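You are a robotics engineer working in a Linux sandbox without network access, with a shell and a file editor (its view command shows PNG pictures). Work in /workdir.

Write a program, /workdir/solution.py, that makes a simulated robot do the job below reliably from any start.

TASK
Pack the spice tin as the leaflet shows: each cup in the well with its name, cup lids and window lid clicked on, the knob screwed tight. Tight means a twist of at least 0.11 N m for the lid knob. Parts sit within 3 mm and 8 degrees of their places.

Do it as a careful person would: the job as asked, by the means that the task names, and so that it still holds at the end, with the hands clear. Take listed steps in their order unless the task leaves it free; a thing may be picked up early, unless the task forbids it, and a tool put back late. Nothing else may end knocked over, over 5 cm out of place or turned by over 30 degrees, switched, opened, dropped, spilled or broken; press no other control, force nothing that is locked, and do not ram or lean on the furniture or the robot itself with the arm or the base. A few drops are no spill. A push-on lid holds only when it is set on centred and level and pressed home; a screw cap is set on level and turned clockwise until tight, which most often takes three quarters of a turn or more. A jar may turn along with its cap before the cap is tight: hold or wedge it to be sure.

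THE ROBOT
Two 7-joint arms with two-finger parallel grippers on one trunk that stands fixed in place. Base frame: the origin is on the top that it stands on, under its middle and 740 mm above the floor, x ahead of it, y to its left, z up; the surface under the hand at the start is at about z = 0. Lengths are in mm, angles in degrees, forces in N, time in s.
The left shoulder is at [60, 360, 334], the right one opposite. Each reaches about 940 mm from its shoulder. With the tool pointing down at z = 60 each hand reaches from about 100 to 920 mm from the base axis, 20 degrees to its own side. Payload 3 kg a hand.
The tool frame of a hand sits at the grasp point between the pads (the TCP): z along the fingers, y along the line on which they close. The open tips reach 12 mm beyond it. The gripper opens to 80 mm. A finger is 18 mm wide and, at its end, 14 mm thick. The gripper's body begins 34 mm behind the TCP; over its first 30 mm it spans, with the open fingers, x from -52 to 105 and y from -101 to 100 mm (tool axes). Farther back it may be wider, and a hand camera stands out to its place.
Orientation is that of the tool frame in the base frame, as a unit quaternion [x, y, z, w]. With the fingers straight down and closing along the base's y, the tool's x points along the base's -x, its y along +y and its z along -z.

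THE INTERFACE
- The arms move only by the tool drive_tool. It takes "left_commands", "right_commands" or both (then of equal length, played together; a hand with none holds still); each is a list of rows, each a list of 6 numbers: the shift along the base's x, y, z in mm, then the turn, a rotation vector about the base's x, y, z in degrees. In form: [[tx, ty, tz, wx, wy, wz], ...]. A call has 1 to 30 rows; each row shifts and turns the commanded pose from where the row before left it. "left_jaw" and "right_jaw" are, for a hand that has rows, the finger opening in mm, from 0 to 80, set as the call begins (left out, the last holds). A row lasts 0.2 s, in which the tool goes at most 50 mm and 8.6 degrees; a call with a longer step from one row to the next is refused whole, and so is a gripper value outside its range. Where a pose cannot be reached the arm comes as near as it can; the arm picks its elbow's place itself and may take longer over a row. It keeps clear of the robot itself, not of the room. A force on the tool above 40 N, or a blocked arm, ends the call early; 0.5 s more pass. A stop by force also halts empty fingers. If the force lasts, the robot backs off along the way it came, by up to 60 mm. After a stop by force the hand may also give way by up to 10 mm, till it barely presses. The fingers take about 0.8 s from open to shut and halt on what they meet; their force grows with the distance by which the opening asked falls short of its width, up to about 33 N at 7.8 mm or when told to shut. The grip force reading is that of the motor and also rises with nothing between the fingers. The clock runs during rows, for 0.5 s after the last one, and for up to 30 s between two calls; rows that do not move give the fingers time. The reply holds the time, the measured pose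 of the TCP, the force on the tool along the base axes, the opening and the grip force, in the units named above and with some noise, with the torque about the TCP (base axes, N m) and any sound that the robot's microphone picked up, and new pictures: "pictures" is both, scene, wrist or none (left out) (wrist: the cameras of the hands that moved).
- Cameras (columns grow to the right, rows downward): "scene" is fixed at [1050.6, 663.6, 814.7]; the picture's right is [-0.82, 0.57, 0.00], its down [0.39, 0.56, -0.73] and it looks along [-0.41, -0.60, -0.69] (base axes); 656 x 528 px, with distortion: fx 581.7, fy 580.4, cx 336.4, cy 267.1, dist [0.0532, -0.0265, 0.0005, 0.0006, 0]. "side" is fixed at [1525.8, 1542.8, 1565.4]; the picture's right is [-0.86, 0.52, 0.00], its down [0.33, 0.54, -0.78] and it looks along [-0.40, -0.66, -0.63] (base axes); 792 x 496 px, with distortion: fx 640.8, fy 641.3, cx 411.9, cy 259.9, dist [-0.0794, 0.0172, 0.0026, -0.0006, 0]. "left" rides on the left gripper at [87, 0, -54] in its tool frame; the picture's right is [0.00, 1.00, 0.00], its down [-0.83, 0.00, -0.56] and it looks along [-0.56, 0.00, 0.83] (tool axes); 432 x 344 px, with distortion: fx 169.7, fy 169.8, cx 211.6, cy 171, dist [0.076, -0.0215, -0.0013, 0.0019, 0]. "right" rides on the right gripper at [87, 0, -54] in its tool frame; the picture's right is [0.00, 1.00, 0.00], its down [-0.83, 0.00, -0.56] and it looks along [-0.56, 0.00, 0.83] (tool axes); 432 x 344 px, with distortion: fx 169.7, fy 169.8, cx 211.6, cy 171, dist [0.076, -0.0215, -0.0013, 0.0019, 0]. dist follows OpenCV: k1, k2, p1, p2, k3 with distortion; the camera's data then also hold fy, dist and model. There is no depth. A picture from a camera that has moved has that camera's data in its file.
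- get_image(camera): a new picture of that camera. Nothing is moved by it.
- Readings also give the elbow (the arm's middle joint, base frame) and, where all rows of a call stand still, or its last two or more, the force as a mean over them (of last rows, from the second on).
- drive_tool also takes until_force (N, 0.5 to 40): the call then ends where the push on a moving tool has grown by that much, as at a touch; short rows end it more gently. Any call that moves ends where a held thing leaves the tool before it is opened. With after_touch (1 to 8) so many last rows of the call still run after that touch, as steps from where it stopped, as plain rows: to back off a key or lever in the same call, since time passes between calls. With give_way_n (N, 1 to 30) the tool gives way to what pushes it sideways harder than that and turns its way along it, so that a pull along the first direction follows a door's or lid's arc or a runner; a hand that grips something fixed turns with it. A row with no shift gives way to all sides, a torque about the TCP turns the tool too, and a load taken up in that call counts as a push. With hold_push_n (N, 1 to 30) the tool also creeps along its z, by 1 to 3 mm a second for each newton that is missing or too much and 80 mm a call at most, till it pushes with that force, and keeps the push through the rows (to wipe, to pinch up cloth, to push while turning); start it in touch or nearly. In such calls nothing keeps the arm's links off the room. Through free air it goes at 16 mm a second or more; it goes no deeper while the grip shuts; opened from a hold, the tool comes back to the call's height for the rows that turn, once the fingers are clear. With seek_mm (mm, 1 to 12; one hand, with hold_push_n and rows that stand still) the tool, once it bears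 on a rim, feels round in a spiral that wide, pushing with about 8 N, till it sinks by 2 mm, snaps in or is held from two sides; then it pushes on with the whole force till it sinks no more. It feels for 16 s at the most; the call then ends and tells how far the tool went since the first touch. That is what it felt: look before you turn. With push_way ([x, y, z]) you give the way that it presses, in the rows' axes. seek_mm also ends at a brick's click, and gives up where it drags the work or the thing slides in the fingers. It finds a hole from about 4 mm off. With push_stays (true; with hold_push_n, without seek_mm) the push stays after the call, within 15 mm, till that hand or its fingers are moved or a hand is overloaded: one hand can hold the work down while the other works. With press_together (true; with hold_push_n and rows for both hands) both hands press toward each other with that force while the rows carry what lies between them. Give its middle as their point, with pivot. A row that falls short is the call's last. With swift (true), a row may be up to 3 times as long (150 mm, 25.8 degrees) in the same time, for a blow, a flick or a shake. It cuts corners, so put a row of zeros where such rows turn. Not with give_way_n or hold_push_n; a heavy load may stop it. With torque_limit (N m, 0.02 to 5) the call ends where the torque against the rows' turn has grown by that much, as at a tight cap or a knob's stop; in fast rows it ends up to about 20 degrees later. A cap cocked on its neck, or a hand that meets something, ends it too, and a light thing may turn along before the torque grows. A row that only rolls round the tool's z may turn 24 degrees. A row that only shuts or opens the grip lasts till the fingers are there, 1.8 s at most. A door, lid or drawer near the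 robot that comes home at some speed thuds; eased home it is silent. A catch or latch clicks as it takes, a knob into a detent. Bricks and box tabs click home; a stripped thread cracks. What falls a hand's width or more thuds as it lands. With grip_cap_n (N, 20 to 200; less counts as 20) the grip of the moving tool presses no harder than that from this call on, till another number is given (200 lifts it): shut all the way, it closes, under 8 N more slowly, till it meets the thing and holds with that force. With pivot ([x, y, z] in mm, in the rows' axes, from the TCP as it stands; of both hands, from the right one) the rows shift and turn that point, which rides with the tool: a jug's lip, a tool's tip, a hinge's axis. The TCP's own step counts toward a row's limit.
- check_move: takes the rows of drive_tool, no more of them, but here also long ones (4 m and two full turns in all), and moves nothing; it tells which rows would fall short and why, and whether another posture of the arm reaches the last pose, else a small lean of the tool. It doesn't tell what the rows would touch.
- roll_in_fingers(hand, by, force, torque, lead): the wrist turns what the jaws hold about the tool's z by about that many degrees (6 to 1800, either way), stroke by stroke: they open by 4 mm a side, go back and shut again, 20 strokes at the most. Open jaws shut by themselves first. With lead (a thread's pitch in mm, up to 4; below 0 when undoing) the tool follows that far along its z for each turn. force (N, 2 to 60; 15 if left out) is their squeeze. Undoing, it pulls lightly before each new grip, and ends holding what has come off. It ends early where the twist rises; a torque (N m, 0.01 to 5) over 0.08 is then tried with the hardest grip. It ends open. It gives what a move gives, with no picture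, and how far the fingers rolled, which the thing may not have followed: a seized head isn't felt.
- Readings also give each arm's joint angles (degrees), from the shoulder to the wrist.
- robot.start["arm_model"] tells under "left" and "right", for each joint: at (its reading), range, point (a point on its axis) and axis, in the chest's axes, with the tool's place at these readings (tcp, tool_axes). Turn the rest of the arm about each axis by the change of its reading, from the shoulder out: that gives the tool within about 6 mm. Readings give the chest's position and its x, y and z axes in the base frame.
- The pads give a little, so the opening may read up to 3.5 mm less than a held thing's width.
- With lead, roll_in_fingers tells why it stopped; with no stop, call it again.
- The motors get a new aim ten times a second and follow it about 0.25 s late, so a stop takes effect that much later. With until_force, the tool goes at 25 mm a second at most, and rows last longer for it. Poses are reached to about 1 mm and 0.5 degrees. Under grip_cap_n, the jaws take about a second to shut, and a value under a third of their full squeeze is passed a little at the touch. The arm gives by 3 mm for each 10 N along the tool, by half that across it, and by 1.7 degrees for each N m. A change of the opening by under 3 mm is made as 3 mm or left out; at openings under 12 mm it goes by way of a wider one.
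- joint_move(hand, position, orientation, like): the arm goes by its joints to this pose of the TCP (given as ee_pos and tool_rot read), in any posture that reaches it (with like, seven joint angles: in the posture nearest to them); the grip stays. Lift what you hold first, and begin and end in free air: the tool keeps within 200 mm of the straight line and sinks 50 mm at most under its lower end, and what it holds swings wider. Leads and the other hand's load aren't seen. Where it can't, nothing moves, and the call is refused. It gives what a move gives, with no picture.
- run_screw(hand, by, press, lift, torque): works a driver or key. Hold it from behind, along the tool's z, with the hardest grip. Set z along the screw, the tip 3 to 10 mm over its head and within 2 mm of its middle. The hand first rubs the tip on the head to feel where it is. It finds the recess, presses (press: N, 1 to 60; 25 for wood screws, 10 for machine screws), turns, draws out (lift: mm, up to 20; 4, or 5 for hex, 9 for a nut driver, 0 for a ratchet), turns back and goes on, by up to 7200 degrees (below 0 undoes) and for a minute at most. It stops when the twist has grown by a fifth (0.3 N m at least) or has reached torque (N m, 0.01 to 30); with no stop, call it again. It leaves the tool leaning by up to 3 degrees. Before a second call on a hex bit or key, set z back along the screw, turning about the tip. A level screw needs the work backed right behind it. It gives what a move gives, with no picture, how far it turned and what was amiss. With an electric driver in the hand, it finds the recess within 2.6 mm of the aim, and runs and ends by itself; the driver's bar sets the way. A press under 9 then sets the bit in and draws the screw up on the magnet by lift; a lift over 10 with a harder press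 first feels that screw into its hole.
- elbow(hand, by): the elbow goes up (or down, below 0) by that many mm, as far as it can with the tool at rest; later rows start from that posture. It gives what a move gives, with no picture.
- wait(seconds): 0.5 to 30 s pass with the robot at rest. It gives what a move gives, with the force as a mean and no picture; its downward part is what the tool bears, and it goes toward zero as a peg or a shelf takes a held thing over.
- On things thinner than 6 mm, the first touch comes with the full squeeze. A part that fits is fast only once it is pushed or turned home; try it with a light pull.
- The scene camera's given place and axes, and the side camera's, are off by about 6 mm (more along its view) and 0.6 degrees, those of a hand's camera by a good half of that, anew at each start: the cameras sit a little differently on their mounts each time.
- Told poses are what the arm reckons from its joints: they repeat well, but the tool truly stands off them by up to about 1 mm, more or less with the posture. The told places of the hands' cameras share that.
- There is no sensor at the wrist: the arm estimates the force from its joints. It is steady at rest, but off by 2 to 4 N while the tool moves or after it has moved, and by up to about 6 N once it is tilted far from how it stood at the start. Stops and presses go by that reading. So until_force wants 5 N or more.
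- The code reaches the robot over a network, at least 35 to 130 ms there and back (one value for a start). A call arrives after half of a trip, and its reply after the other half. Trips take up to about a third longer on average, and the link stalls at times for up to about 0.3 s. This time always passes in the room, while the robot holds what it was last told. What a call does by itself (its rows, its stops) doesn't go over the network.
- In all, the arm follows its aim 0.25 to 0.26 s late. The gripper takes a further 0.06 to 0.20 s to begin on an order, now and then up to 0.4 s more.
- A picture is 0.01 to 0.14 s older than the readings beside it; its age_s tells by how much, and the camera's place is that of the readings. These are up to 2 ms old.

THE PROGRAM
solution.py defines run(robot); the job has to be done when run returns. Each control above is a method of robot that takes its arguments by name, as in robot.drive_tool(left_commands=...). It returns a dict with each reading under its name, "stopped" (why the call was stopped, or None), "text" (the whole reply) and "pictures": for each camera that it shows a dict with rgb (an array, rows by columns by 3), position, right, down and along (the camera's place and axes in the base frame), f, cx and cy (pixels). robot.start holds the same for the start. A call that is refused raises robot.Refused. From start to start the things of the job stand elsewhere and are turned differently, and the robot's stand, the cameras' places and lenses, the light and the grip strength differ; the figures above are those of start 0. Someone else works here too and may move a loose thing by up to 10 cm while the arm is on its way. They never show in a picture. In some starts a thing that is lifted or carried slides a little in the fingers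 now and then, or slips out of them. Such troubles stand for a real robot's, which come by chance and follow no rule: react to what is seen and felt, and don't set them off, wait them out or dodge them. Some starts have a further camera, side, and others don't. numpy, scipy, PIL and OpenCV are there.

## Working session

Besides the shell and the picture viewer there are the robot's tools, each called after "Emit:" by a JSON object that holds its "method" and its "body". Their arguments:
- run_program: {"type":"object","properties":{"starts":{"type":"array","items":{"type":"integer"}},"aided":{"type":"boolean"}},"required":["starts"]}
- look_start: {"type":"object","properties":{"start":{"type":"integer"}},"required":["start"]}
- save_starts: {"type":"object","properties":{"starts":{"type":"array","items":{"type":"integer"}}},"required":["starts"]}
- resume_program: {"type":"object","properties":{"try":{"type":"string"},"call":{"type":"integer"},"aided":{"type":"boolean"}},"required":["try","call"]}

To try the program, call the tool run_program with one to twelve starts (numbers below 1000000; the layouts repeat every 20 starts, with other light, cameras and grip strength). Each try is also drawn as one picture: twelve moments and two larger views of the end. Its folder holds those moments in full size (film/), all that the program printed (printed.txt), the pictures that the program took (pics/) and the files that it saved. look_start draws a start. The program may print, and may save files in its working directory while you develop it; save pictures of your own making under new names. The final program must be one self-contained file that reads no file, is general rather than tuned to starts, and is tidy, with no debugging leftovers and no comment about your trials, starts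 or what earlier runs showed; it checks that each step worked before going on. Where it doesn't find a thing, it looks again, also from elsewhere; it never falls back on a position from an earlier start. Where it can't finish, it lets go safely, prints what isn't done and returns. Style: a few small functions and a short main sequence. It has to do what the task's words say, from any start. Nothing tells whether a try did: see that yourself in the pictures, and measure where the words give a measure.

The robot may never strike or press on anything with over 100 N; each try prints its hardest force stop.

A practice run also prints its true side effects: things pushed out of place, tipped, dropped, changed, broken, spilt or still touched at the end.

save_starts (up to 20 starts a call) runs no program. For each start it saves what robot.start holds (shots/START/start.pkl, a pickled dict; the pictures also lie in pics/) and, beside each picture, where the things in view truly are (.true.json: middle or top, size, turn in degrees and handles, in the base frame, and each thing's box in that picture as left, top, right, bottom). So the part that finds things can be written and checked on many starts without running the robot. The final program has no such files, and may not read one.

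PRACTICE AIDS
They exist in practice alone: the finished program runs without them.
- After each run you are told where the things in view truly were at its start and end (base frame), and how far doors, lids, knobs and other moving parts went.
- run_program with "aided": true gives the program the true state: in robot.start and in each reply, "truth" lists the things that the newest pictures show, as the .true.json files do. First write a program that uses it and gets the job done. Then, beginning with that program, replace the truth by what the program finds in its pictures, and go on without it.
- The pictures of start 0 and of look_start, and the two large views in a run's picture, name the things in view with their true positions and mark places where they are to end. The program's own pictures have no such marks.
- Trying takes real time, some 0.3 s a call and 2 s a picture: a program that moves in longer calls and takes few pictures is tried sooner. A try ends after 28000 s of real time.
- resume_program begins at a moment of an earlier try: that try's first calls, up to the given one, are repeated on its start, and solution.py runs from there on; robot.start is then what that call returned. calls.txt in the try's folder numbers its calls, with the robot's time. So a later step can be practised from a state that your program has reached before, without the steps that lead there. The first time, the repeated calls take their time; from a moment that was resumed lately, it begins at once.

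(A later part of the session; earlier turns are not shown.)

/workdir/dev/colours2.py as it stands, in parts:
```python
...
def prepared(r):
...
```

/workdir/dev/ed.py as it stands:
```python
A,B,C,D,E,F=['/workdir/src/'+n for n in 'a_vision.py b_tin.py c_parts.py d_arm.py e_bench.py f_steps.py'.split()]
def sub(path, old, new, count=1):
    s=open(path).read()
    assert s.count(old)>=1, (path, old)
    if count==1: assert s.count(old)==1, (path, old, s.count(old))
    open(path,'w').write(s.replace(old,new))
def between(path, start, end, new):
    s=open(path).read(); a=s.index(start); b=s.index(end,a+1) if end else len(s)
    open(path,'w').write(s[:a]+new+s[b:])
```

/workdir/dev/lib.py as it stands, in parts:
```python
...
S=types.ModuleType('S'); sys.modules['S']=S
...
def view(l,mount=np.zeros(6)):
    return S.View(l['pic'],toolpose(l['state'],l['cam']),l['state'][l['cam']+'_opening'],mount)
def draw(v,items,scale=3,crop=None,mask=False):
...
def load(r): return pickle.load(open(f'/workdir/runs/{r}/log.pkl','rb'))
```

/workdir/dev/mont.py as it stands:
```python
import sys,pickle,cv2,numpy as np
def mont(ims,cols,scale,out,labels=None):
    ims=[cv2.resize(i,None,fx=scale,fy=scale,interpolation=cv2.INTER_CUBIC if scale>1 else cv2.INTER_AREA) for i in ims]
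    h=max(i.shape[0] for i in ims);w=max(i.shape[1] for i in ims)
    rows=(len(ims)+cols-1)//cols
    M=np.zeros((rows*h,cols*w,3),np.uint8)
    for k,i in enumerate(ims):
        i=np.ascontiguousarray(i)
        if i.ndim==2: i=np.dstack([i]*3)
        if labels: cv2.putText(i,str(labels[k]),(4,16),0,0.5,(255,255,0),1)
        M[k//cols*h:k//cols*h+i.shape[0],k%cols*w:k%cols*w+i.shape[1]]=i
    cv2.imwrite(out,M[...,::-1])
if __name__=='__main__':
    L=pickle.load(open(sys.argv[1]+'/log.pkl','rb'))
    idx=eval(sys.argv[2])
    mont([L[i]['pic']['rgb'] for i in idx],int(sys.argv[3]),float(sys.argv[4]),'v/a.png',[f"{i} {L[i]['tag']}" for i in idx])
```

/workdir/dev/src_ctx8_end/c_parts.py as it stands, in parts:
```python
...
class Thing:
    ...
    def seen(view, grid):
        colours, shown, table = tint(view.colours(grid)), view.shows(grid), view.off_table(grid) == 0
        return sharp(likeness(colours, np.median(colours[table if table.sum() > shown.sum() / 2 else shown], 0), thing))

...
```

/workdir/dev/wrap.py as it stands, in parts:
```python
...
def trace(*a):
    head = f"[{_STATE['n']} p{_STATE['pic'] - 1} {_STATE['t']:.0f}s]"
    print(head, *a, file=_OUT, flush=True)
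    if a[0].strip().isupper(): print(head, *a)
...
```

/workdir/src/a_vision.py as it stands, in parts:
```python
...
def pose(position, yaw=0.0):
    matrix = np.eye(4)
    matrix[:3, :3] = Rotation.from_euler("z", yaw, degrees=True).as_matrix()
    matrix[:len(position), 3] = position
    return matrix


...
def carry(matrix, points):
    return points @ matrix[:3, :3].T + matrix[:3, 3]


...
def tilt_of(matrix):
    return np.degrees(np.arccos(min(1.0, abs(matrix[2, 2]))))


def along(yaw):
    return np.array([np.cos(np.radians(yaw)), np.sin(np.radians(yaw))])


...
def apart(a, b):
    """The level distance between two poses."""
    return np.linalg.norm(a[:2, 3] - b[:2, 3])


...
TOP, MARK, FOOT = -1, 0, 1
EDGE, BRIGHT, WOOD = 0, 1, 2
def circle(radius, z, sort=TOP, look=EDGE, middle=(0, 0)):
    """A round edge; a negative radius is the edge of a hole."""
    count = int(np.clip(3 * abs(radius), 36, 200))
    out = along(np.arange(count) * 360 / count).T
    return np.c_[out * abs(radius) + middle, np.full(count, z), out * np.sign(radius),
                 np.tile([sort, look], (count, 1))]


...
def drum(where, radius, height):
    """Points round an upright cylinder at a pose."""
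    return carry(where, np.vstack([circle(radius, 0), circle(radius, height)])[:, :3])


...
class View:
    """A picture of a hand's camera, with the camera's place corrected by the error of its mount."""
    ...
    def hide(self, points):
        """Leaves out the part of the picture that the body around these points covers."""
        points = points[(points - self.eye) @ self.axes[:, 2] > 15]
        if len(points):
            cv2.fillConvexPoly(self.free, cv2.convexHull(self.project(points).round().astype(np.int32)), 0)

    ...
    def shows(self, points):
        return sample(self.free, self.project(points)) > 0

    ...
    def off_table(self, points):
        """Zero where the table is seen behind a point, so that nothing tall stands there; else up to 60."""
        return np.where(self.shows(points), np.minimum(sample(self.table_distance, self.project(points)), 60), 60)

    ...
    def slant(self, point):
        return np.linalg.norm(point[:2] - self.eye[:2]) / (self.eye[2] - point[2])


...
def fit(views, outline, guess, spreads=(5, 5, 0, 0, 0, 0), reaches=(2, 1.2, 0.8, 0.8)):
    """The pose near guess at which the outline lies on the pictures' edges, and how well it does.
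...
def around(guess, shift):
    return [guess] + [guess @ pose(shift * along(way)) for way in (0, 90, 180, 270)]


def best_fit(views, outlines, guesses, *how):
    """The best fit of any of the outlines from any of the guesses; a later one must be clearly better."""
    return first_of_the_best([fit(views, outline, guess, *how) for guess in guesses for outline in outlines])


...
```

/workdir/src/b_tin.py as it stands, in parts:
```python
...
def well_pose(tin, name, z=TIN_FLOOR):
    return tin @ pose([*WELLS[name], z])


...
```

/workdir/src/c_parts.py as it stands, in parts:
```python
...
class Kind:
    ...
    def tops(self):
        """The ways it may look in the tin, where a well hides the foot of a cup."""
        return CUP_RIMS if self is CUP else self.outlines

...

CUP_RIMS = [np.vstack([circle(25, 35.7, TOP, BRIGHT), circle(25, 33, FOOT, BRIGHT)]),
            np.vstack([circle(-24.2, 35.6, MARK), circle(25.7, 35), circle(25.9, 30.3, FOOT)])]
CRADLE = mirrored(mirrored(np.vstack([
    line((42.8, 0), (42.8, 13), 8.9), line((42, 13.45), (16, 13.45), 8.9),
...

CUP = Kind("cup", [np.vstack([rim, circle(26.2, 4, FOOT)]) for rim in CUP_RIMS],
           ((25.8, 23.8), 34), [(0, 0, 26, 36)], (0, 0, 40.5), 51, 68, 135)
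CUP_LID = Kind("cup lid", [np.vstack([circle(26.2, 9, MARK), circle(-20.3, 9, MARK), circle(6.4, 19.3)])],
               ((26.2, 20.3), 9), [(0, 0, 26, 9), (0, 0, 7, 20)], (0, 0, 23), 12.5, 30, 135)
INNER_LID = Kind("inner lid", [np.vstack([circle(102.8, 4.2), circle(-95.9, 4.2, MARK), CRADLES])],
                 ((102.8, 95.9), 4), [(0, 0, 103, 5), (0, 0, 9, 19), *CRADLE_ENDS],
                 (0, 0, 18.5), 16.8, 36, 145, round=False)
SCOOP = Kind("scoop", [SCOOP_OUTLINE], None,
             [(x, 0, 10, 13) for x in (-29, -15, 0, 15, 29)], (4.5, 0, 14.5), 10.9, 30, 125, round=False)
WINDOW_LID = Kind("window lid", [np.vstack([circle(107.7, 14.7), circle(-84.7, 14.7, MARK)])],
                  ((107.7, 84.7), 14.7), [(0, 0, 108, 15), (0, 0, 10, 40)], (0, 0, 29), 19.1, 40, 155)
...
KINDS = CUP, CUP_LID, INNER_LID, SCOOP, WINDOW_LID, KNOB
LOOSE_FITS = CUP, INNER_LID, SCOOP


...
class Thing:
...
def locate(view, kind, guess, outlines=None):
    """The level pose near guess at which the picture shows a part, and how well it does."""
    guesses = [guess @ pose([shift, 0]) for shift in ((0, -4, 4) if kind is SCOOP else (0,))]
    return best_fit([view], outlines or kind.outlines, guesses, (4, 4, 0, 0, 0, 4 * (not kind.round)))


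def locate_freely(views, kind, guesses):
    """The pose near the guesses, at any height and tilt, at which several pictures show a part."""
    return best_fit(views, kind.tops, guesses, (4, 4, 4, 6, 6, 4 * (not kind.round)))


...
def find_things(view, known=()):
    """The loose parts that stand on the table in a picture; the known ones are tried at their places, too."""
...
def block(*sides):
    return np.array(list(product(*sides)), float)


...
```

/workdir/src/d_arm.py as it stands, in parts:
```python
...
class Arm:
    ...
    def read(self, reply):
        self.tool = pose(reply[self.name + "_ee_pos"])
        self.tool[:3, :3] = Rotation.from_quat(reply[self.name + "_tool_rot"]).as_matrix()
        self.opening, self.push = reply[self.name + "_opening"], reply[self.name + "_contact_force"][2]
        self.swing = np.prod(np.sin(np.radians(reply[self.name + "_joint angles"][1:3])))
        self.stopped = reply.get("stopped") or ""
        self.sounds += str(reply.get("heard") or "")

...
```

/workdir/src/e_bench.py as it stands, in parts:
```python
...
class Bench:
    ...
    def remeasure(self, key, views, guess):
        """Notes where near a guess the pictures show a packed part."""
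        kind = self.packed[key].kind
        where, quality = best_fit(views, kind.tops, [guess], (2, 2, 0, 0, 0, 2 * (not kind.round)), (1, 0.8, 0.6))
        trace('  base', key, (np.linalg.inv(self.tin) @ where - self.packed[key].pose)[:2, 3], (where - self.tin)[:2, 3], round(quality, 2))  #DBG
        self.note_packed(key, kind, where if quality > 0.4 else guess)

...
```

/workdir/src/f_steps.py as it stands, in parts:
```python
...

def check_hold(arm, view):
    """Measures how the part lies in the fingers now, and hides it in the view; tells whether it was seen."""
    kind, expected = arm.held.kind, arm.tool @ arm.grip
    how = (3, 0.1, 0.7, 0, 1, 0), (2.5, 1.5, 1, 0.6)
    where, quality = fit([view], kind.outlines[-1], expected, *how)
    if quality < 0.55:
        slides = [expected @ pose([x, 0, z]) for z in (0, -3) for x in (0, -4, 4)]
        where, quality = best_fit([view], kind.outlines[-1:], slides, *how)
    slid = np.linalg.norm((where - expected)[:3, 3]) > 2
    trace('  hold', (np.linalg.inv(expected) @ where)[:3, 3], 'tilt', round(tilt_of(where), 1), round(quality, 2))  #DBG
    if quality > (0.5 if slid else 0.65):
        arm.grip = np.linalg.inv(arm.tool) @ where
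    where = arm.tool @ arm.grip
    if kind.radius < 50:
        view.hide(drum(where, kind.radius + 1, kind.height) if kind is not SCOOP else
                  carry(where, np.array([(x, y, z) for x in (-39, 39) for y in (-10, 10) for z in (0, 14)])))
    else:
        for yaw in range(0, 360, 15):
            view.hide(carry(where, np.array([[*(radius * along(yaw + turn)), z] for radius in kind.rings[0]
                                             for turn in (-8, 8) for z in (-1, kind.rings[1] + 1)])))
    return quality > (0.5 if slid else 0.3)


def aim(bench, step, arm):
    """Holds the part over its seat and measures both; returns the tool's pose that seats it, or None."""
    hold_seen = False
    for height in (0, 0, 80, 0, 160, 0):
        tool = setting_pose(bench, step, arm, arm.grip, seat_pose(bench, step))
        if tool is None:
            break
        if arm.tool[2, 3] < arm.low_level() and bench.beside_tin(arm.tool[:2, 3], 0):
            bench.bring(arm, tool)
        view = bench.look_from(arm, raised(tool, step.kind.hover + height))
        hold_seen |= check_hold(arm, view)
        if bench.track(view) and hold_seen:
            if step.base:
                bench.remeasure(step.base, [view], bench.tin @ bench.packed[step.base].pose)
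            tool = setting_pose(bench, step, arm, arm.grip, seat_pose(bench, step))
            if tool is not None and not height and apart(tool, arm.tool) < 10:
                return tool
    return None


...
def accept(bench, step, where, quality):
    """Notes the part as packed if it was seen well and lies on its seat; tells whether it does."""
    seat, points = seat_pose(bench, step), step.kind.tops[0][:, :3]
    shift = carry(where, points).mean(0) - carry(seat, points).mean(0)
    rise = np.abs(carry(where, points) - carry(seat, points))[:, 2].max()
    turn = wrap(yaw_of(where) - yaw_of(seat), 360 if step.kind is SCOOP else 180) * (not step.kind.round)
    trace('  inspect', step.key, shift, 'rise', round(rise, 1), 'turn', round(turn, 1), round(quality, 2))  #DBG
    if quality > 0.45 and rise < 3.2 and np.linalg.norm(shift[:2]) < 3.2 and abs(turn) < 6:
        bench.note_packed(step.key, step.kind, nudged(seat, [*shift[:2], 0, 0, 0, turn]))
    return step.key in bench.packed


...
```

```bash
cd /workdir/dev && python3 - <<'E'
from ed import *
sub(C,'''        return CUP_RIMS if self is CUP else self.outlines''','''        return [SHINY_RIM, PALE_RIM, DULL_RIM] if self is CUP else self.outlines''')
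sub(C,'''CUP_RIMS = [np.vstack([circle(25, 35.7, TOP, BRIGHT), circle(25, 33, FOOT, BRIGHT)]),
            np.vstack([circle(-24.2, 35.6, MARK), circle(25.7, 35), circle(25.9, 30.3, FOOT)])]
''','''SHINY_RIM = np.vstack([circle(25, 35.7, TOP, BRIGHT), circle(25, 33, FOOT, BRIGHT)])
DULL_RIM = np.vstack([circle(-24.2, 35.6, MARK), circle(25.7, 35), circle(25.9, 30.3, FOOT)])
PALE_RIM = circle(26, 35, MARK)
''')
sub(C,'for rim in CUP_RIMS],','for rim in (SHINY_RIM, DULL_RIM)],')
sub(C,'''LOOSE_FITS = CUP, INNER_LID, SCOOP
''','''LOOSE_FITS, LIDS = (CUP, INNER_LID, SCOOP), (CUP_LID, INNER_LID, WINDOW_LID)
CUP_LID_EDGES = np.vstack([*CUP_LID.outlines, circle(6.5, 9, FOOT), circle(6.5, 18.9, FOOT)])
HELD_CUP_LID = CUP_LID_EDGES[CUP_LID_EDGES[:, 0] < 14]  # the stem hides the far side
''')
sub(E,'''        where, quality = best_fit(views, kind.tops, [guess], (2, 2, 0, 0, 0, 2 * (not kind.round)), (1, 0.8, 0.6))''',
'''        spreads = (2, 2, 0, 0, 0, 2 * (not kind.round))
        where, quality = best_fit(views, kind.tops, around(guess, 1.5), spreads, (1, 0.8, 0.6))''')
between(F,'def check_hold(arm, view):','def aim(','''def find_held(view, kind, expected):
    """The pose of a part that may have slid in the fingers; only a lid's width tells well how far off it is."""
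    outline = HELD_CUP_LID if kind is CUP_LID else kind.outlines[-1]
    how = (3, 0.4, 2, 0, 1, 0) if kind in LIDS else (3, 0.1, 0.7, 0, 1, 0), (2.5, 1.5, 1, 0.6)
    where, quality = fit([view], outline, expected, *how)
    if quality > 0.55 and kind not in LIDS:
        return where, quality
    slides = [expected @ pose([x, 0, z]) for z in (0, -3, 3) for x in (0, -4, 4) if z <= 0 or not x]
    return best_fit([view], [outline], slides, *how)


def hide_held(view, kind, where):
    """Leaves a held part out of a picture, but for the window of a large lid."""
    if kind is SCOOP:
        view.hide(carry(where, block((-39, 39), (-10, 10), (0, 14))))
    elif kind.radius < 50:
        view.hide(drum(where, kind.radius + 1, kind.height))
    else:
        for yaw in range(0, 360, 15):
            view.hide(carry(where, np.array([[*(radius * along(yaw + turn)), z] for radius in kind.rings[0]
                                             for turn in (-8, 8) for z in (-1, kind.rings[1] + 1)])))


def check_hold(arm, view):
    """Measures how the part lies in the fingers now, and hides it in the view; tells whether it was seen."""
    kind, expected = arm.held.kind, arm.tool @ arm.grip
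    where, quality = find_held(view, kind, expected)
    slid = np.linalg.norm((where - expected)[:3, 3]) > 2
    trace('  hold', (np.linalg.inv(expected) @ where)[:3, 3], 'tilt', round(tilt_of(where), 1), round(quality, 2))  #DBG
    if quality > (0.5 if slid else 0.65):
        arm.grip = np.linalg.inv(arm.tool) @ where
    hide_held(view, kind, arm.tool @ arm.grip)
    return quality > (0.5 if slid else 0.3)


''')
sub(F,'''    if quality > 0.45 and rise < 3.2 and np.linalg.norm(shift[:2]) < 3.2 and abs(turn) < 6:''',
'''    if quality > 0.45 and rise < 3.2 + (step.kind is CUP) and np.linalg.norm(shift[:2]) < 3.2 and abs(turn) < 6:''')
E
cd /workdir && grep -n CUP_RIMS src/*.py; cat > dev/check9.py <<'E'
import sys; sys.path.insert(0,'/workdir/dev')
from lib import *
import re,collections
if sys.argv[1]=='hold':
    HH=pickle.load(open('/tmp/holds.pkl','rb'))
    for k in S.KINDS:
        R=[]
        for h in HH:
            if h['kind']!=k.name: continue
            v=S.View(h['pic'],h['tool'],h['opening'],h['mount']); e=h['tool']@h['grip']
            w,q=S.find_held(v,k,e); r=np.linalg.inv(e)@w; R.append([*r[:3,3],q])
            if np.linalg.norm(r[:3,3])>2: print('     ',h['run'],h['i'],np.array(R[-1]),h['z'],h['was'])
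        R=np.array(R); print(k.name,np.median(R,0),R.std(0),R[:,3].min())
    X=pickle.load(open('/tmp/bases.pkl','rb')); D=collections.defaultdict(list); R=collections.defaultdict(list)
    for r,k,l,tin in X:
        w,q=S.best_fit([view(l,l['mount'])],S.CUP.tops,S.around(tin@l['packed'][k],1.5),(2,2,0,0,0,0),(1,.8,.6))
        t=[t for t in l['truth'] if t['name']==k+' cup']
        if t: e=w[:2,3]-t[0]['centre'][:2]; D[k].append((r+l['cam'],e,q)); R[r+l['cam']].append(e)
    for k,d in D.items():
        e=np.array([x[1]-np.median(R[x[0]],0) for x in d if len(R[x[0]])>2]); q=np.array([x[2] for x in d])
        print('   ',k,e.mean(0),e.std(0),'max',np.linalg.norm(e,axis=1).max().round(1),'q',np.percentile(q,[0,50]))
else:
    I=collections.defaultdict(list)
    for f in sorted(glob.glob('/workdir/runs/049_*/trace.txt')+glob.glob('/workdir/runs/05[02]*/trace.txt')):
        r=f.split('/')[-2]; L=load(r)
        for m in re.finditer(r' p(\d+) \d+s\]   inspect (.*?) \[',open(f).read()):
            if m[2] not in S.SPICES: continue
            i=int(m[1]); seat=S.well_pose(L[i]['tin'],m[2]); P=S.CUP.tops[0][:,:3]
            w,q=S.locate_freely([view(l,l['mount']) for l in L[i-1:i+1]],S.CUP,[seat]); d=S.carry(w,P)-S.carry(seat,P)
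            I[m[2]].append([*d.mean(0),np.abs(d[:,2]).max(),q])
    for k,v in I.items(): a=np.array(v); print(k,a.mean(0),a.std(0),np.abs(a).max(0),a[:,4].min())
E
(python3 dev/check9.py hold > /tmp/h1.txt 2>&1 & python3 dev/check9.py insp > /tmp/h2.txt 2>&1; wait; cat /tmp/h1.txt /tmp/h2.txt)
```

```text
      049_start59 23 [-1.45 -0.11 -3.64  0.79] 49.2 [-1.4 -0.1 -3.6] tilt 0.3 0.79
      049_start60 43 [-2.28 -0.06  2.25  0.71] 49.3 [-2.3 -0.1  2.2] tilt 0.7 0.71
      049_start76 43 [-2.02 -0.03  1.54  0.67] 49.9 [-2.  -0.   1.5] tilt 0.7 0.67
      050_start68 39 [-1.94  0.03  1.35  0.81] 49.7 [-1.9  0.   1.3] tilt 0.4 0.81
      050_start69 44 [-2.58 -0.    1.04  0.62] 49.4 [-2.6 -0.   1. ] tilt 1.3 0.62
      050_start71 43 [-2.26 -0.05  2.84  0.67] 50.1 [-0.8 -0.  -0.4] tilt 0.2 0.58
      052_start82 33 [-1.01  0.09 -1.8   0.78] 49.6 [-1.   0.1 -1.8] tilt 0.2 0.79
cup [-0.54 -0.01  0.43  0.8 ] [0.69 0.08 0.88 0.07] 0.5928571428571429
      049_start59 76 [ 0.76 -0.56  2.35  0.64] None [ 2.3  0.  -3.2] tilt 0.2 0.4
      049_start59 77 [ 0.48 -0.19  2.77  0.69] 56.8 [ 1.5 -0.   2. ] tilt 1.3 0.53
      051_start82 391 [ 2.35 -0.45  2.01  0.73] None 
      051_start82 412 [ 2.31 -0.46  2.16  0.81] None 
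      051_start82 508 [ 0.59 -0.43 -4.01  0.77] None 
      051_start82 515 [ 0.58 -0.44 -3.9   0.74] None 
      051_start82 526 [ 0.63 -0.41 -3.89  0.78] None 
      051_start82 536 [ 0.63 -0.36 -3.67  0.81] None 
      051_start82 546 [ 0.07 -0.26 -2.15  0.66] None 
cup lid [ 0.01 -0.1   0.26  0.72] [0.62 0.28 1.01 0.08] 0.532608695652174
inner lid [ 0.13 -0.05  0.28  0.86] [0.32 0.25 0.32 0.05] 0.7877237851662404
scoop [-0.34 -0.02  0.34  0.69] [0.56 0.05 0.3  0.09] 0.5378151260504201
      049_start60 106 [ 0.19 -0.64 -6.21  0.65] 109.4 [ 0.4 -0.1 -6.3] tilt 0.2 0.55
      049_start76 96 [-0.3  -0.11 -2.89  0.88] 105.1 [-0.3 -0.1 -2.9] tilt 0.6 0.89
      052_start82 118 [ 0.37  0.18 -4.01  0.94] 105.3 [ 0.4  0.2 -4. ] tilt 0.3 0.94
window lid [-0.11  0.04  0.27  0.85] [0.38 0.36 1.64 0.1 ] 0.4701195219123506
knob [0.12 0.   0.19 0.89] [0.4  0.02 0.27 0.08] 0.6923076923076923
    turmeric [0.59 0.16] [0.34 0.28] max 1.2 q [0.96 1.  ]
    chilli [-0.02  0.21] [0.58 0.4 ] max 1.2 q [0.71 0.91]
    mint [-0.47  0.35] [0.43 0.42] max 1.5 q [0.81 0.9 ]
    cumin [-0.49 -0.2 ] [0.52 0.36] max 1.4 q [0.86 0.94]
    salt [-0.11 -0.5 ] [0.3  0.51] max 1.6 q [0.72 0.95]
    mustard [ 0.35 -0.32] [0.3  0.34] max 0.9 q [0.9  0.97]
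    rock salt [0.19 0.25] [0.44 0.5 ] max 1.3 q [0.76 0.87]
turmeric [0.53 0.22 1.15 2.07 1.  ] [0.56 0.63 0.3  0.37 0.01] [1.31 1.47 1.77 2.98 1.  ] 0.9743589743589743
chilli [ 0.   -0.17  0.8   1.98  0.98] [0.44 0.41 0.3  0.36 0.02] [1.2  0.94 1.34 2.62 1.  ] 0.9235668789808917
mint [-0.26  0.61  0.84  2.01  0.98] [0.48 0.53 0.3  0.4  0.02] [1.17 1.59 1.48 2.85 1.  ] 0.9363057324840764
cumin [-0.07 -0.05  0.67  2.17  0.95] [0.29 0.44 0.56 0.51 0.06] [0.63 0.99 1.68 3.6  1.  ] 0.782051282051282
salt [0.79 0.13 0.99 1.85 0.9 ] [0.59 0.45 0.52 0.64 0.02] [1.97 1.11 1.95 3.07 0.94] 0.8653846153846154
mustard [0.04 0.17 0.67 1.95 0.97] [0.38 0.36 0.29 0.35 0.03] [0.84 0.84 1.22 2.75 1.  ] 0.9235668789808917
rock salt [0.4  0.22 0.72 2.35 0.98] [0.44 0.61 0.49 0.53 0.02] [1.24 1.37 1.49 3.19 1.  ] 0.9423076923076923
```

```bash
cd /workdir && python3 - <<'E'
import sys; sys.path.insert(0,'/workdir/dev')
from lib import *
from colours2 import prepared
L,V,cal=prepared('049_start65')
ims=[]
for i in (21,26,31,36):
    v=V(i); v.hide(S.drum(L[i]['tin'],109,85)); t=S.Thing(S.CUP,'salt',S.pose([718,-139]),0.75)
    print(i,'shown',v.shows(S.drum(t.pose,26,36)).all(),'slant',round(v.slant(t.pose[:3,3]),2),'on table',(v.off_table(S.drum(t.pose,34,0))==0).mean(),[(w[:2,3],round(q,2)) for w,q in [S.locate(v,S.CUP,t.pose)]],[(f.name,f.pose[:2,3].round(),round(float(f.score),2)) for f in S.find_things(v,[t])])
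    im=draw(v,[(S.CUP.outlines[0],t.pose)],scale=2); im[cv2.resize(v.table_distance,None,fx=2,fy=2)>0,2]=0; ims.append(im)
mont(ims[2:],2,0.8,'/tmp/a.png')
E
```

```text
21 shown False slant 1.59 on table 0.6666666666666666 [(array([ 717.32, -133.93]), np.float64(0.67))] [('turmeric', array([ 703., -417.]), 0.9), ('mint', array([ 679., -280.]), 0.77), ('knob', array([ 718., -555.]), 0.68)]
26 shown False slant 2.18 on table 0.0 [(array([ 718., -139.]), 0.0)] [('chilli', array([ 578., -596.]), 0.69), ('knob', array([ 719., -556.]), 0.72)]
31 shown False slant 1.13 on table 0.7941176470588235 [(array([ 717.26, -137.04]), np.float64(0.58))] [('mint', array([ 680., -281.]), 0.89), ('inner lid', array([ 520., -285.]), 0.83), ('scoop', array([ 657., -193.]), 0.65), ('salt', array([ 717., -137.]), 0.53)]
36 shown True slant 0.33 on table 1.0 [(array([ 718.42, -139.17]), np.float64(0.46))] [('cumin', array([706., -53.]), 0.86), ('cup lid', array([727.,  35.]), 0.84), ('scoop', array([ 657., -193.]), 0.83), ('scoop', array([652.,  62.]), 0.82)]
```

View /tmp/a.png

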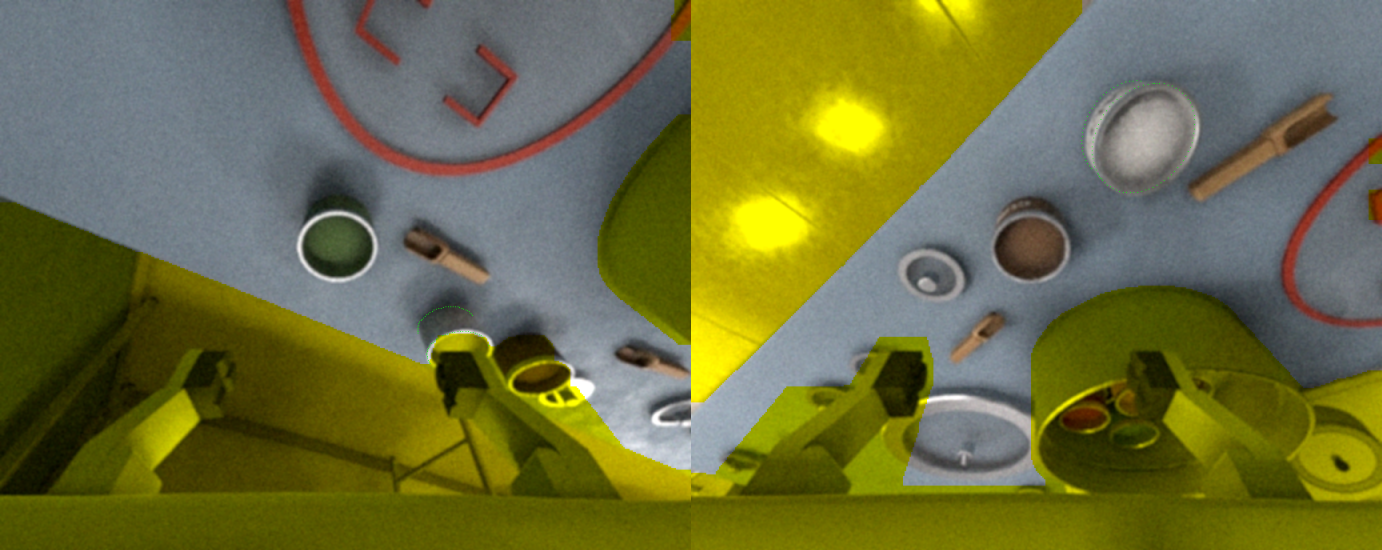

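```bash
cd /workdir && cat > dev/cupdet.py <<'E'
import sys; sys.path.insert(0,'/workdir/dev')
from lib import *
from colours2 import prepared
import re,collections
if sys.argv[1]=='3': S.CUP.outlines.insert(1,np.vstack([S.PALE_RIM,S.circle(26.2,4,S.FOOT)]))
S.KINDS=(S.CUP,S.CUP_LID,S.KNOB)
tot=collections.Counter(); miss=collections.Counter(); err=[]; lids=0
for r in sys.argv[2:]:
    L,V,cal=prepared(r); tr=open(f'/workdir/runs/{r}/trace.txt').read()
    idx=[int(x) for x in re.findall(r' p(\d+) \d+s\]  fetch',tr)][:11]+[int(x)-k for x in re.findall(r' p(\d+) \d+s\] survey',tr)[:2] for k in range(5)]
    for i in idx:
        l=L[i]; v=V(i); v.hide(S.drum(l['tin'],109,85))
        cups=[S.Thing(S.CUP,t['name'][:-4],S.pose(t['centre'][:2])) for t in l['truth'] if t['name'].endswith(' cup') and t['foot_top_z'][0]<1]
        found=S.find_things(v); lids+=sum(f.kind is S.CUP_LID for f in found)
        for t in cups:
            if v.shows(S.drum(t.pose,26,36)).all() and v.slant(t.pose[:3,3])<1:
                tot[t.name]+=1; e=min([S.apart(f.pose,t.pose) for f in found if f.name==t.name]+[99])
                if e>8: miss[t.name]+=1
                else: err.append(e)
        for f in found:
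            if f.kind is S.CUP and S.apart(f.pose,l['tin'])>107 and not any(f.name==t.name and S.apart(f.pose,t.pose)<8 for t in cups):
                near=min(l['truth'],key=lambda t:np.hypot(*(t['centre'][:2]-f.pose[:2,3])))
                print(r,i,'false',f.name,f.pose[:2,3],round(f.score,2),'slant',round(v.slant(f.pose[:3,3]),2),near['name'],near['centre'],flush=True)
print(sum(tot.values()),miss,np.percentile(err,[50,90,100]),'lids',lids)
E
R="049_start65 049_start66 049_start72 049_start59 049_start60 050_start67 050_start64 050_start62 050_start69 052_start82"
(timeout 570 python3 dev/cupdet.py 2 $R > /tmp/d1.txt 2>&1 &  timeout 570 python3 dev/cupdet.py 3 $R > /tmp/d2.txt 2>&1; wait; cat /tmp/d1.txt; echo; cat /tmp/d2.txt)
```

```text
049_start65 10 false salt [559.74 491.42] 0.64 slant 1.05 cup lid [692.0, 498.0, 10.0]
049_start65 8 false salt [672.12 204.73] 0.52 slant 1.06 cup lid [688.0, 173.0, 10.0]
049_start65 6 false salt [671.34 242.49] 0.66 slant 0.84 cup lid [688.0, 261.0, 10.0]
049_start65 16 false salt [671.63 143.04] 0.63 slant 1.11 cup lid [688.0, 173.0, 10.0]
049_start66 10 false salt [554.18 393.49] 0.59 slant 0.91 cup lid [573.0, 413.0, 10.0]
049_start66 9 false salt [554.09 336.32] 0.71 slant 0.62 cup lid [573.0, 413.0, 10.0]
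049_start66 9 false salt [677.42 265.34] 0.55 slant 1.08 cup lid [709.0, 251.0, 10.0]
049_start66 7 false salt [657.17 174.61] 0.69 slant 0.48 cup lid [675.0, 170.0, 10.0]
049_start66 6 false salt [689.95 228.43] 0.63 slant 0.99 cup lid [709.0, 251.0, 10.0]
049_start66 16 false salt [706.11  59.3 ] 0.65 slant 1.1 cup lid [725.0, 85.0, 10.0]
049_start72 10 false salt [689.14  83.15] 0.62 slant 1.08 cup lid [721.0, 78.0, 10.0]
049_start72 9 false salt [525.4  315.58] 0.74 slant 0.55 cup lid [673.0, 363.0, 10.0]
049_start72 9 false salt [665.49 260.24] 0.64 slant 1.05 cup lid [695.0, 251.0, 10.0]
049_start72 8 false salt [658.68 363.9 ] 0.73 slant 0.47 cup lid [673.0, 363.0, 10.0]
049_start72 7 false salt [660.05 344.25] 0.7 slant 0.75 cup lid [673.0, 363.0, 10.0]
049_start72 7 false salt [692.68 159.52] 0.7 slant 0.61 cup lid [712.0, 157.0, 10.0]
049_start72 6 false salt [692.63   3.17] 0.7 slant 0.6 cup lid [711.0, 5.0, 10.0]
049_start72 6 false salt [680.48 224.03] 0.66 slant 1.0 cup lid [695.0, 251.0, 10.0]
049_start72 16 false salt [701.78  46.28] 0.62 slant 1.11 cup lid [721.0, 78.0, 10.0]
049_start59 9 false salt [601.61 381.76] 0.72 slant 0.75 cup lid [622.0, 378.0, 10.0]
049_start59 7 false salt [665.72 190.72] 0.73 slant 0.54 cup lid [681.0, 186.0, 10.0]
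049_start59 6 false salt [678.82  88.9 ] 0.76 slant 0.55 cup lid [696.0, 94.0, 10.0]
049_start59 16 false salt [677.7   68.04] 0.65 slant 0.95 cup lid [696.0, 94.0, 10.0]
049_start60 10 false salt [541.28 360.05] 0.61 slant 0.78 cup lid [580.0, 463.0, 10.0]
049_start60 6 false salt [689.74  -1.92] 0.7 slant 0.58 cup lid [708.0, -3.0, 10.0]
049_start60 6 false salt [669.85 256.35] 0.65 slant 1.03 cup lid [685.0, 285.0, 10.0]
049_start60 16 false salt [693.95  45.86] 0.69 slant 1.05 cup lid [712.0, 72.0, 10.0]
050_start67 10 false salt [678.85  60.74] 0.53 slant 1.09 spice scoop [652.0, 52.0, 7.0]
050_start67 9 false salt [591.28 353.77] 0.72 slant 0.73 cup lid [523.0, 405.0, 10.0]
050_start67 16 false salt [691.37  26.23] 0.68 slant 0.96 cup lid [709.0, 49.0, 10.0]
050_start64 9 false salt [606.17 332.28] 0.72 slant 0.77 cup lid [627.0, 326.0, 10.0]
050_start64 7 false salt [667.55 186.69] 0.71 slant 0.51 cup lid [683.0, 185.0, 10.0]
050_start64 7 false salt [675.97 400.21] 0.67 slant 0.89 cup lid [693.0, 424.0, 10.0]
050_start64 6 false salt [708.65  12.03] 0.71 slant 0.65 cup lid [728.0, 12.0, 10.0]
050_start62 40 false salt [702.02  29.05] 0.63 slant 0.95 cup lid [720.0, 55.0, 10.0]
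050_start62 10 false salt [688.76  67.4 ] 0.65 slant 1.09 cup lid [720.0, 55.0, 10.0]
050_start62 9 false salt [694.17 417.27] 0.59 slant 1.06 cup lid [726.0, 419.0, 10.0]
050_start62 6 false salt [660.19 270.34] 0.58 slant 1.11 cup lid [677.0, 302.0, 10.0]
050_start62 16 false salt [702.19  29.38] 0.66 slant 1.03 cup lid [720.0, 55.0, 10.0]
050_start69 16 false salt [649.88  87.54] 0.61 slant 1.09 cup lid [660.0, 119.0, 10.0]
052_start82 10 false salt [687.31  66.3 ] 0.68 slant 1.08 cup lid [720.0, 55.0, 10.0]
052_start82 6 false salt [663.02 273.02] 0.6 slant 1.07 cup lid [677.0, 302.0, 10.0]
052_start82 16 false salt [701.52  29.49] 0.66 slant 1.04 cup lid [720.0, 55.0, 10.0]
277 Counter({'salt': 1}) [1.21 2.57 6.34] lids 245

049_start65 10 false salt [559.74 491.42] 0.64 slant 1.05 cup lid [692.0, 498.0, 10.0]
049_start65 8 false salt [672.12 204.73] 0.52 slant 1.06 cup lid [688.0, 173.0, 10.0]
049_start65 6 false salt [671.34 242.49] 0.66 slant 0.84 cup lid [688.0, 261.0, 10.0]
049_start65 16 false salt [671.63 143.04] 0.63 slant 1.11 cup lid [688.0, 173.0, 10.0]
049_start66 10 false salt [554.18 393.49] 0.59 slant 0.91 cup lid [573.0, 413.0, 10.0]
049_start66 9 false salt [554.09 336.32] 0.71 slant 0.62 cup lid [573.0, 413.0, 10.0]
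049_start66 9 false salt [678.31 262.96] 0.56 slant 1.09 cup lid [709.0, 251.0, 10.0]
049_start66 7 false salt [657.17 174.61] 0.69 slant 0.48 cup lid [675.0, 170.0, 10.0]
049_start66 6 false salt [689.95 228.43] 0.63 slant 0.99 cup lid [709.0, 251.0, 10.0]
049_start66 16 false salt [706.11  59.3 ] 0.65 slant 1.1 cup lid [725.0, 85.0, 10.0]
049_start72 10 false salt [689.14  83.15] 0.62 slant 1.08 cup lid [721.0, 78.0, 10.0]
049_start72 9 false salt [525.4  315.58] 0.74 slant 0.55 cup lid [673.0, 363.0, 10.0]
049_start72 9 false salt [666.43 258.27] 0.64 slant 1.05 cup lid [695.0, 251.0, 10.0]
049_start72 8 false salt [658.68 363.9 ] 0.73 slant 0.47 cup lid [673.0, 363.0, 10.0]
049_start72 7 false salt [660.05 344.25] 0.7 slant 0.75 cup lid [673.0, 363.0, 10.0]
049_start72 7 false salt [692.68 159.52] 0.7 slant 0.61 cup lid [712.0, 157.0, 10.0]
049_start72 6 false salt [692.63   3.17] 0.7 slant 0.6 cup lid [711.0, 5.0, 10.0]
049_start72 6 false salt [680.48 224.03] 0.66 slant 1.0 cup lid [695.0, 251.0, 10.0]
049_start72 16 false salt [701.78  46.28] 0.62 slant 1.11 cup lid [721.0, 78.0, 10.0]
049_start59 9 false salt [601.61 381.76] 0.72 slant 0.75 cup lid [622.0, 378.0, 10.0]
049_start59 7 false salt [665.72 190.72] 0.73 slant 0.54 cup lid [681.0, 186.0, 10.0]
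049_start59 6 false salt [678.82  88.9 ] 0.76 slant 0.55 cup lid [696.0, 94.0, 10.0]
049_start59 16 false salt [677.7   68.04] 0.65 slant 0.95 cup lid [696.0, 94.0, 10.0]
049_start60 10 false salt [541.28 360.05] 0.61 slant 0.78 cup lid [580.0, 463.0, 10.0]
049_start60 6 false salt [689.74  -1.92] 0.7 slant 0.58 cup lid [708.0, -3.0, 10.0]
049_start60 6 false salt [669.85 256.35] 0.65 slant 1.03 cup lid [685.0, 285.0, 10.0]
049_start60 16 false salt [693.95  45.86] 0.69 slant 1.05 cup lid [712.0, 72.0, 10.0]
050_start67 10 false salt [680.42  58.6 ] 0.55 slant 1.1 spice scoop [652.0, 52.0, 7.0]
050_start67 9 false salt [591.28 353.77] 0.72 slant 0.73 cup lid [523.0, 405.0, 10.0]
050_start67 16 false salt [691.37  26.23] 0.68 slant 0.96 cup lid [709.0, 49.0, 10.0]
050_start64 9 false salt [606.17 332.28] 0.72 slant 0.77 cup lid [627.0, 326.0, 10.0]
050_start64 7 false salt [667.55 186.69] 0.71 slant 0.51 cup lid [683.0, 185.0, 10.0]
050_start64 7 false salt [675.97 400.21] 0.67 slant 0.89 cup lid [693.0, 424.0, 10.0]
050_start64 6 false salt [708.65  12.03] 0.71 slant 0.65 cup lid [728.0, 12.0, 10.0]
050_start62 40 false salt [702.02  29.05] 0.63 slant 0.95 cup lid [720.0, 55.0, 10.0]
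050_start62 10 false salt [688.76  67.4 ] 0.65 slant 1.09 cup lid [720.0, 55.0, 10.0]
050_start62 9 false salt [697.11 416.96] 0.59 slant 1.07 cup lid [726.0, 419.0, 10.0]
050_start62 6 false salt [660.19 270.34] 0.58 slant 1.11 cup lid [677.0, 302.0, 10.0]
050_start62 16 false salt [702.19  29.38] 0.66 slant 1.03 cup lid [720.0, 55.0, 10.0]
050_start69 10 false salt [711.13 179.49] 0.53 slant 1.07 cup lid [739.0, 181.0, 10.0]
050_start69 16 false salt [649.88  87.54] 0.61 slant 1.09 cup lid [660.0, 119.0, 10.0]
052_start82 10 false salt [687.31  66.3 ] 0.68 slant 1.08 cup lid [720.0, 55.0, 10.0]
052_start82 6 false salt [663.02 273.02] 0.6 slant 1.07 cup lid [677.0, 302.0, 10.0]
052_start82 16 false salt [701.52  29.49] 0.66 slant 1.04 cup lid [720.0, 55.0, 10.0]
277 Counter() [1.21 2.65 6.34] lids 245
```

```bash
cd /workdir && cat build.sh && wc -l src/*.py && grep -n "RIM" src/*.py
```

```text
#!/bin/sh
# dev build: ./build.sh ; final build: ./build.sh final
cd /workdir
if [ "$1" = final ]; then cat src/*.py | grep -v '#DBG' > solution.py; else cat src/*.py dev/wrap.py > solution.py; fi
python3 -m py_compile solution.py && wc -l solution.py
  367 src/a_vision.py
  103 src/b_tin.py
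  298 src/c_parts.py
  187 src/d_arm.py
  248 src/e_bench.py
  633 src/f_steps.py
 1836 total
src/b_tin.py:9:TIN_RADIUS, TIN_RIM, TIN_LEDGE, TIN_FLOOR, WELL_TOP = 107.0, 82.0, 58.0, 4.0, 12.0
src/b_tin.py:10:TIN_OUTLINE = circle(105.2, TIN_RIM, MARK, BRIGHT)
src/b_tin.py:19:    passing = view.crossing(carry(tin, outline[:, :3]), TIN_RIM)
src/c_parts.py:20:        return [SHINY_RIM, PALE_RIM, DULL_RIM] if self is CUP else self.outlines
src/c_parts.py:34:BODY_OVER_RIM, WINDOW_TOP, STUD_FOOT = 49.5, 86.7, WINDOW_SEAT + KNOB_START
src/c_parts.py:36:SHINY_RIM = np.vstack([circle(25, 35.7, TOP, BRIGHT), circle(25, 33, FOOT, BRIGHT)])
src/c_parts.py:37:DULL_RIM = np.vstack([circle(-24.2, 35.6, MARK), circle(25.7, 35), circle(25.9, 30.3, FOOT)])
src/c_parts.py:38:PALE_RIM = circle(26, 35, MARK)
src/c_parts.py:51:CUP = Kind("cup", [np.vstack([rim, circle(26.2, 4, FOOT)]) for rim in (SHINY_RIM, DULL_RIM)],
src/e_bench.py:90:        view.hide(drum(self.tin, TIN_RADIUS + 2, TIN_RIM + 3))
src/e_bench.py:137:        gaps = [np.maximum(outward - 1 if self.beside_tin(tool[:2, 3], 0) else -outward - 3, points[:, 2] - TIN_RIM)]
src/e_bench.py:149:        return outside[-1] and (sight[~outside, 2] < TIN_RIM + 8).any()
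src/e_bench.py:182:        rings = ((107.7, 84.7), WINDOW_SEAT + 14.7) if "window lid" in self.packed else ((105.2,), TIN_RIM)
src/f_steps.py:249:    lowest = BODY_OVER_RIM if step.kind is CUP else 0
```

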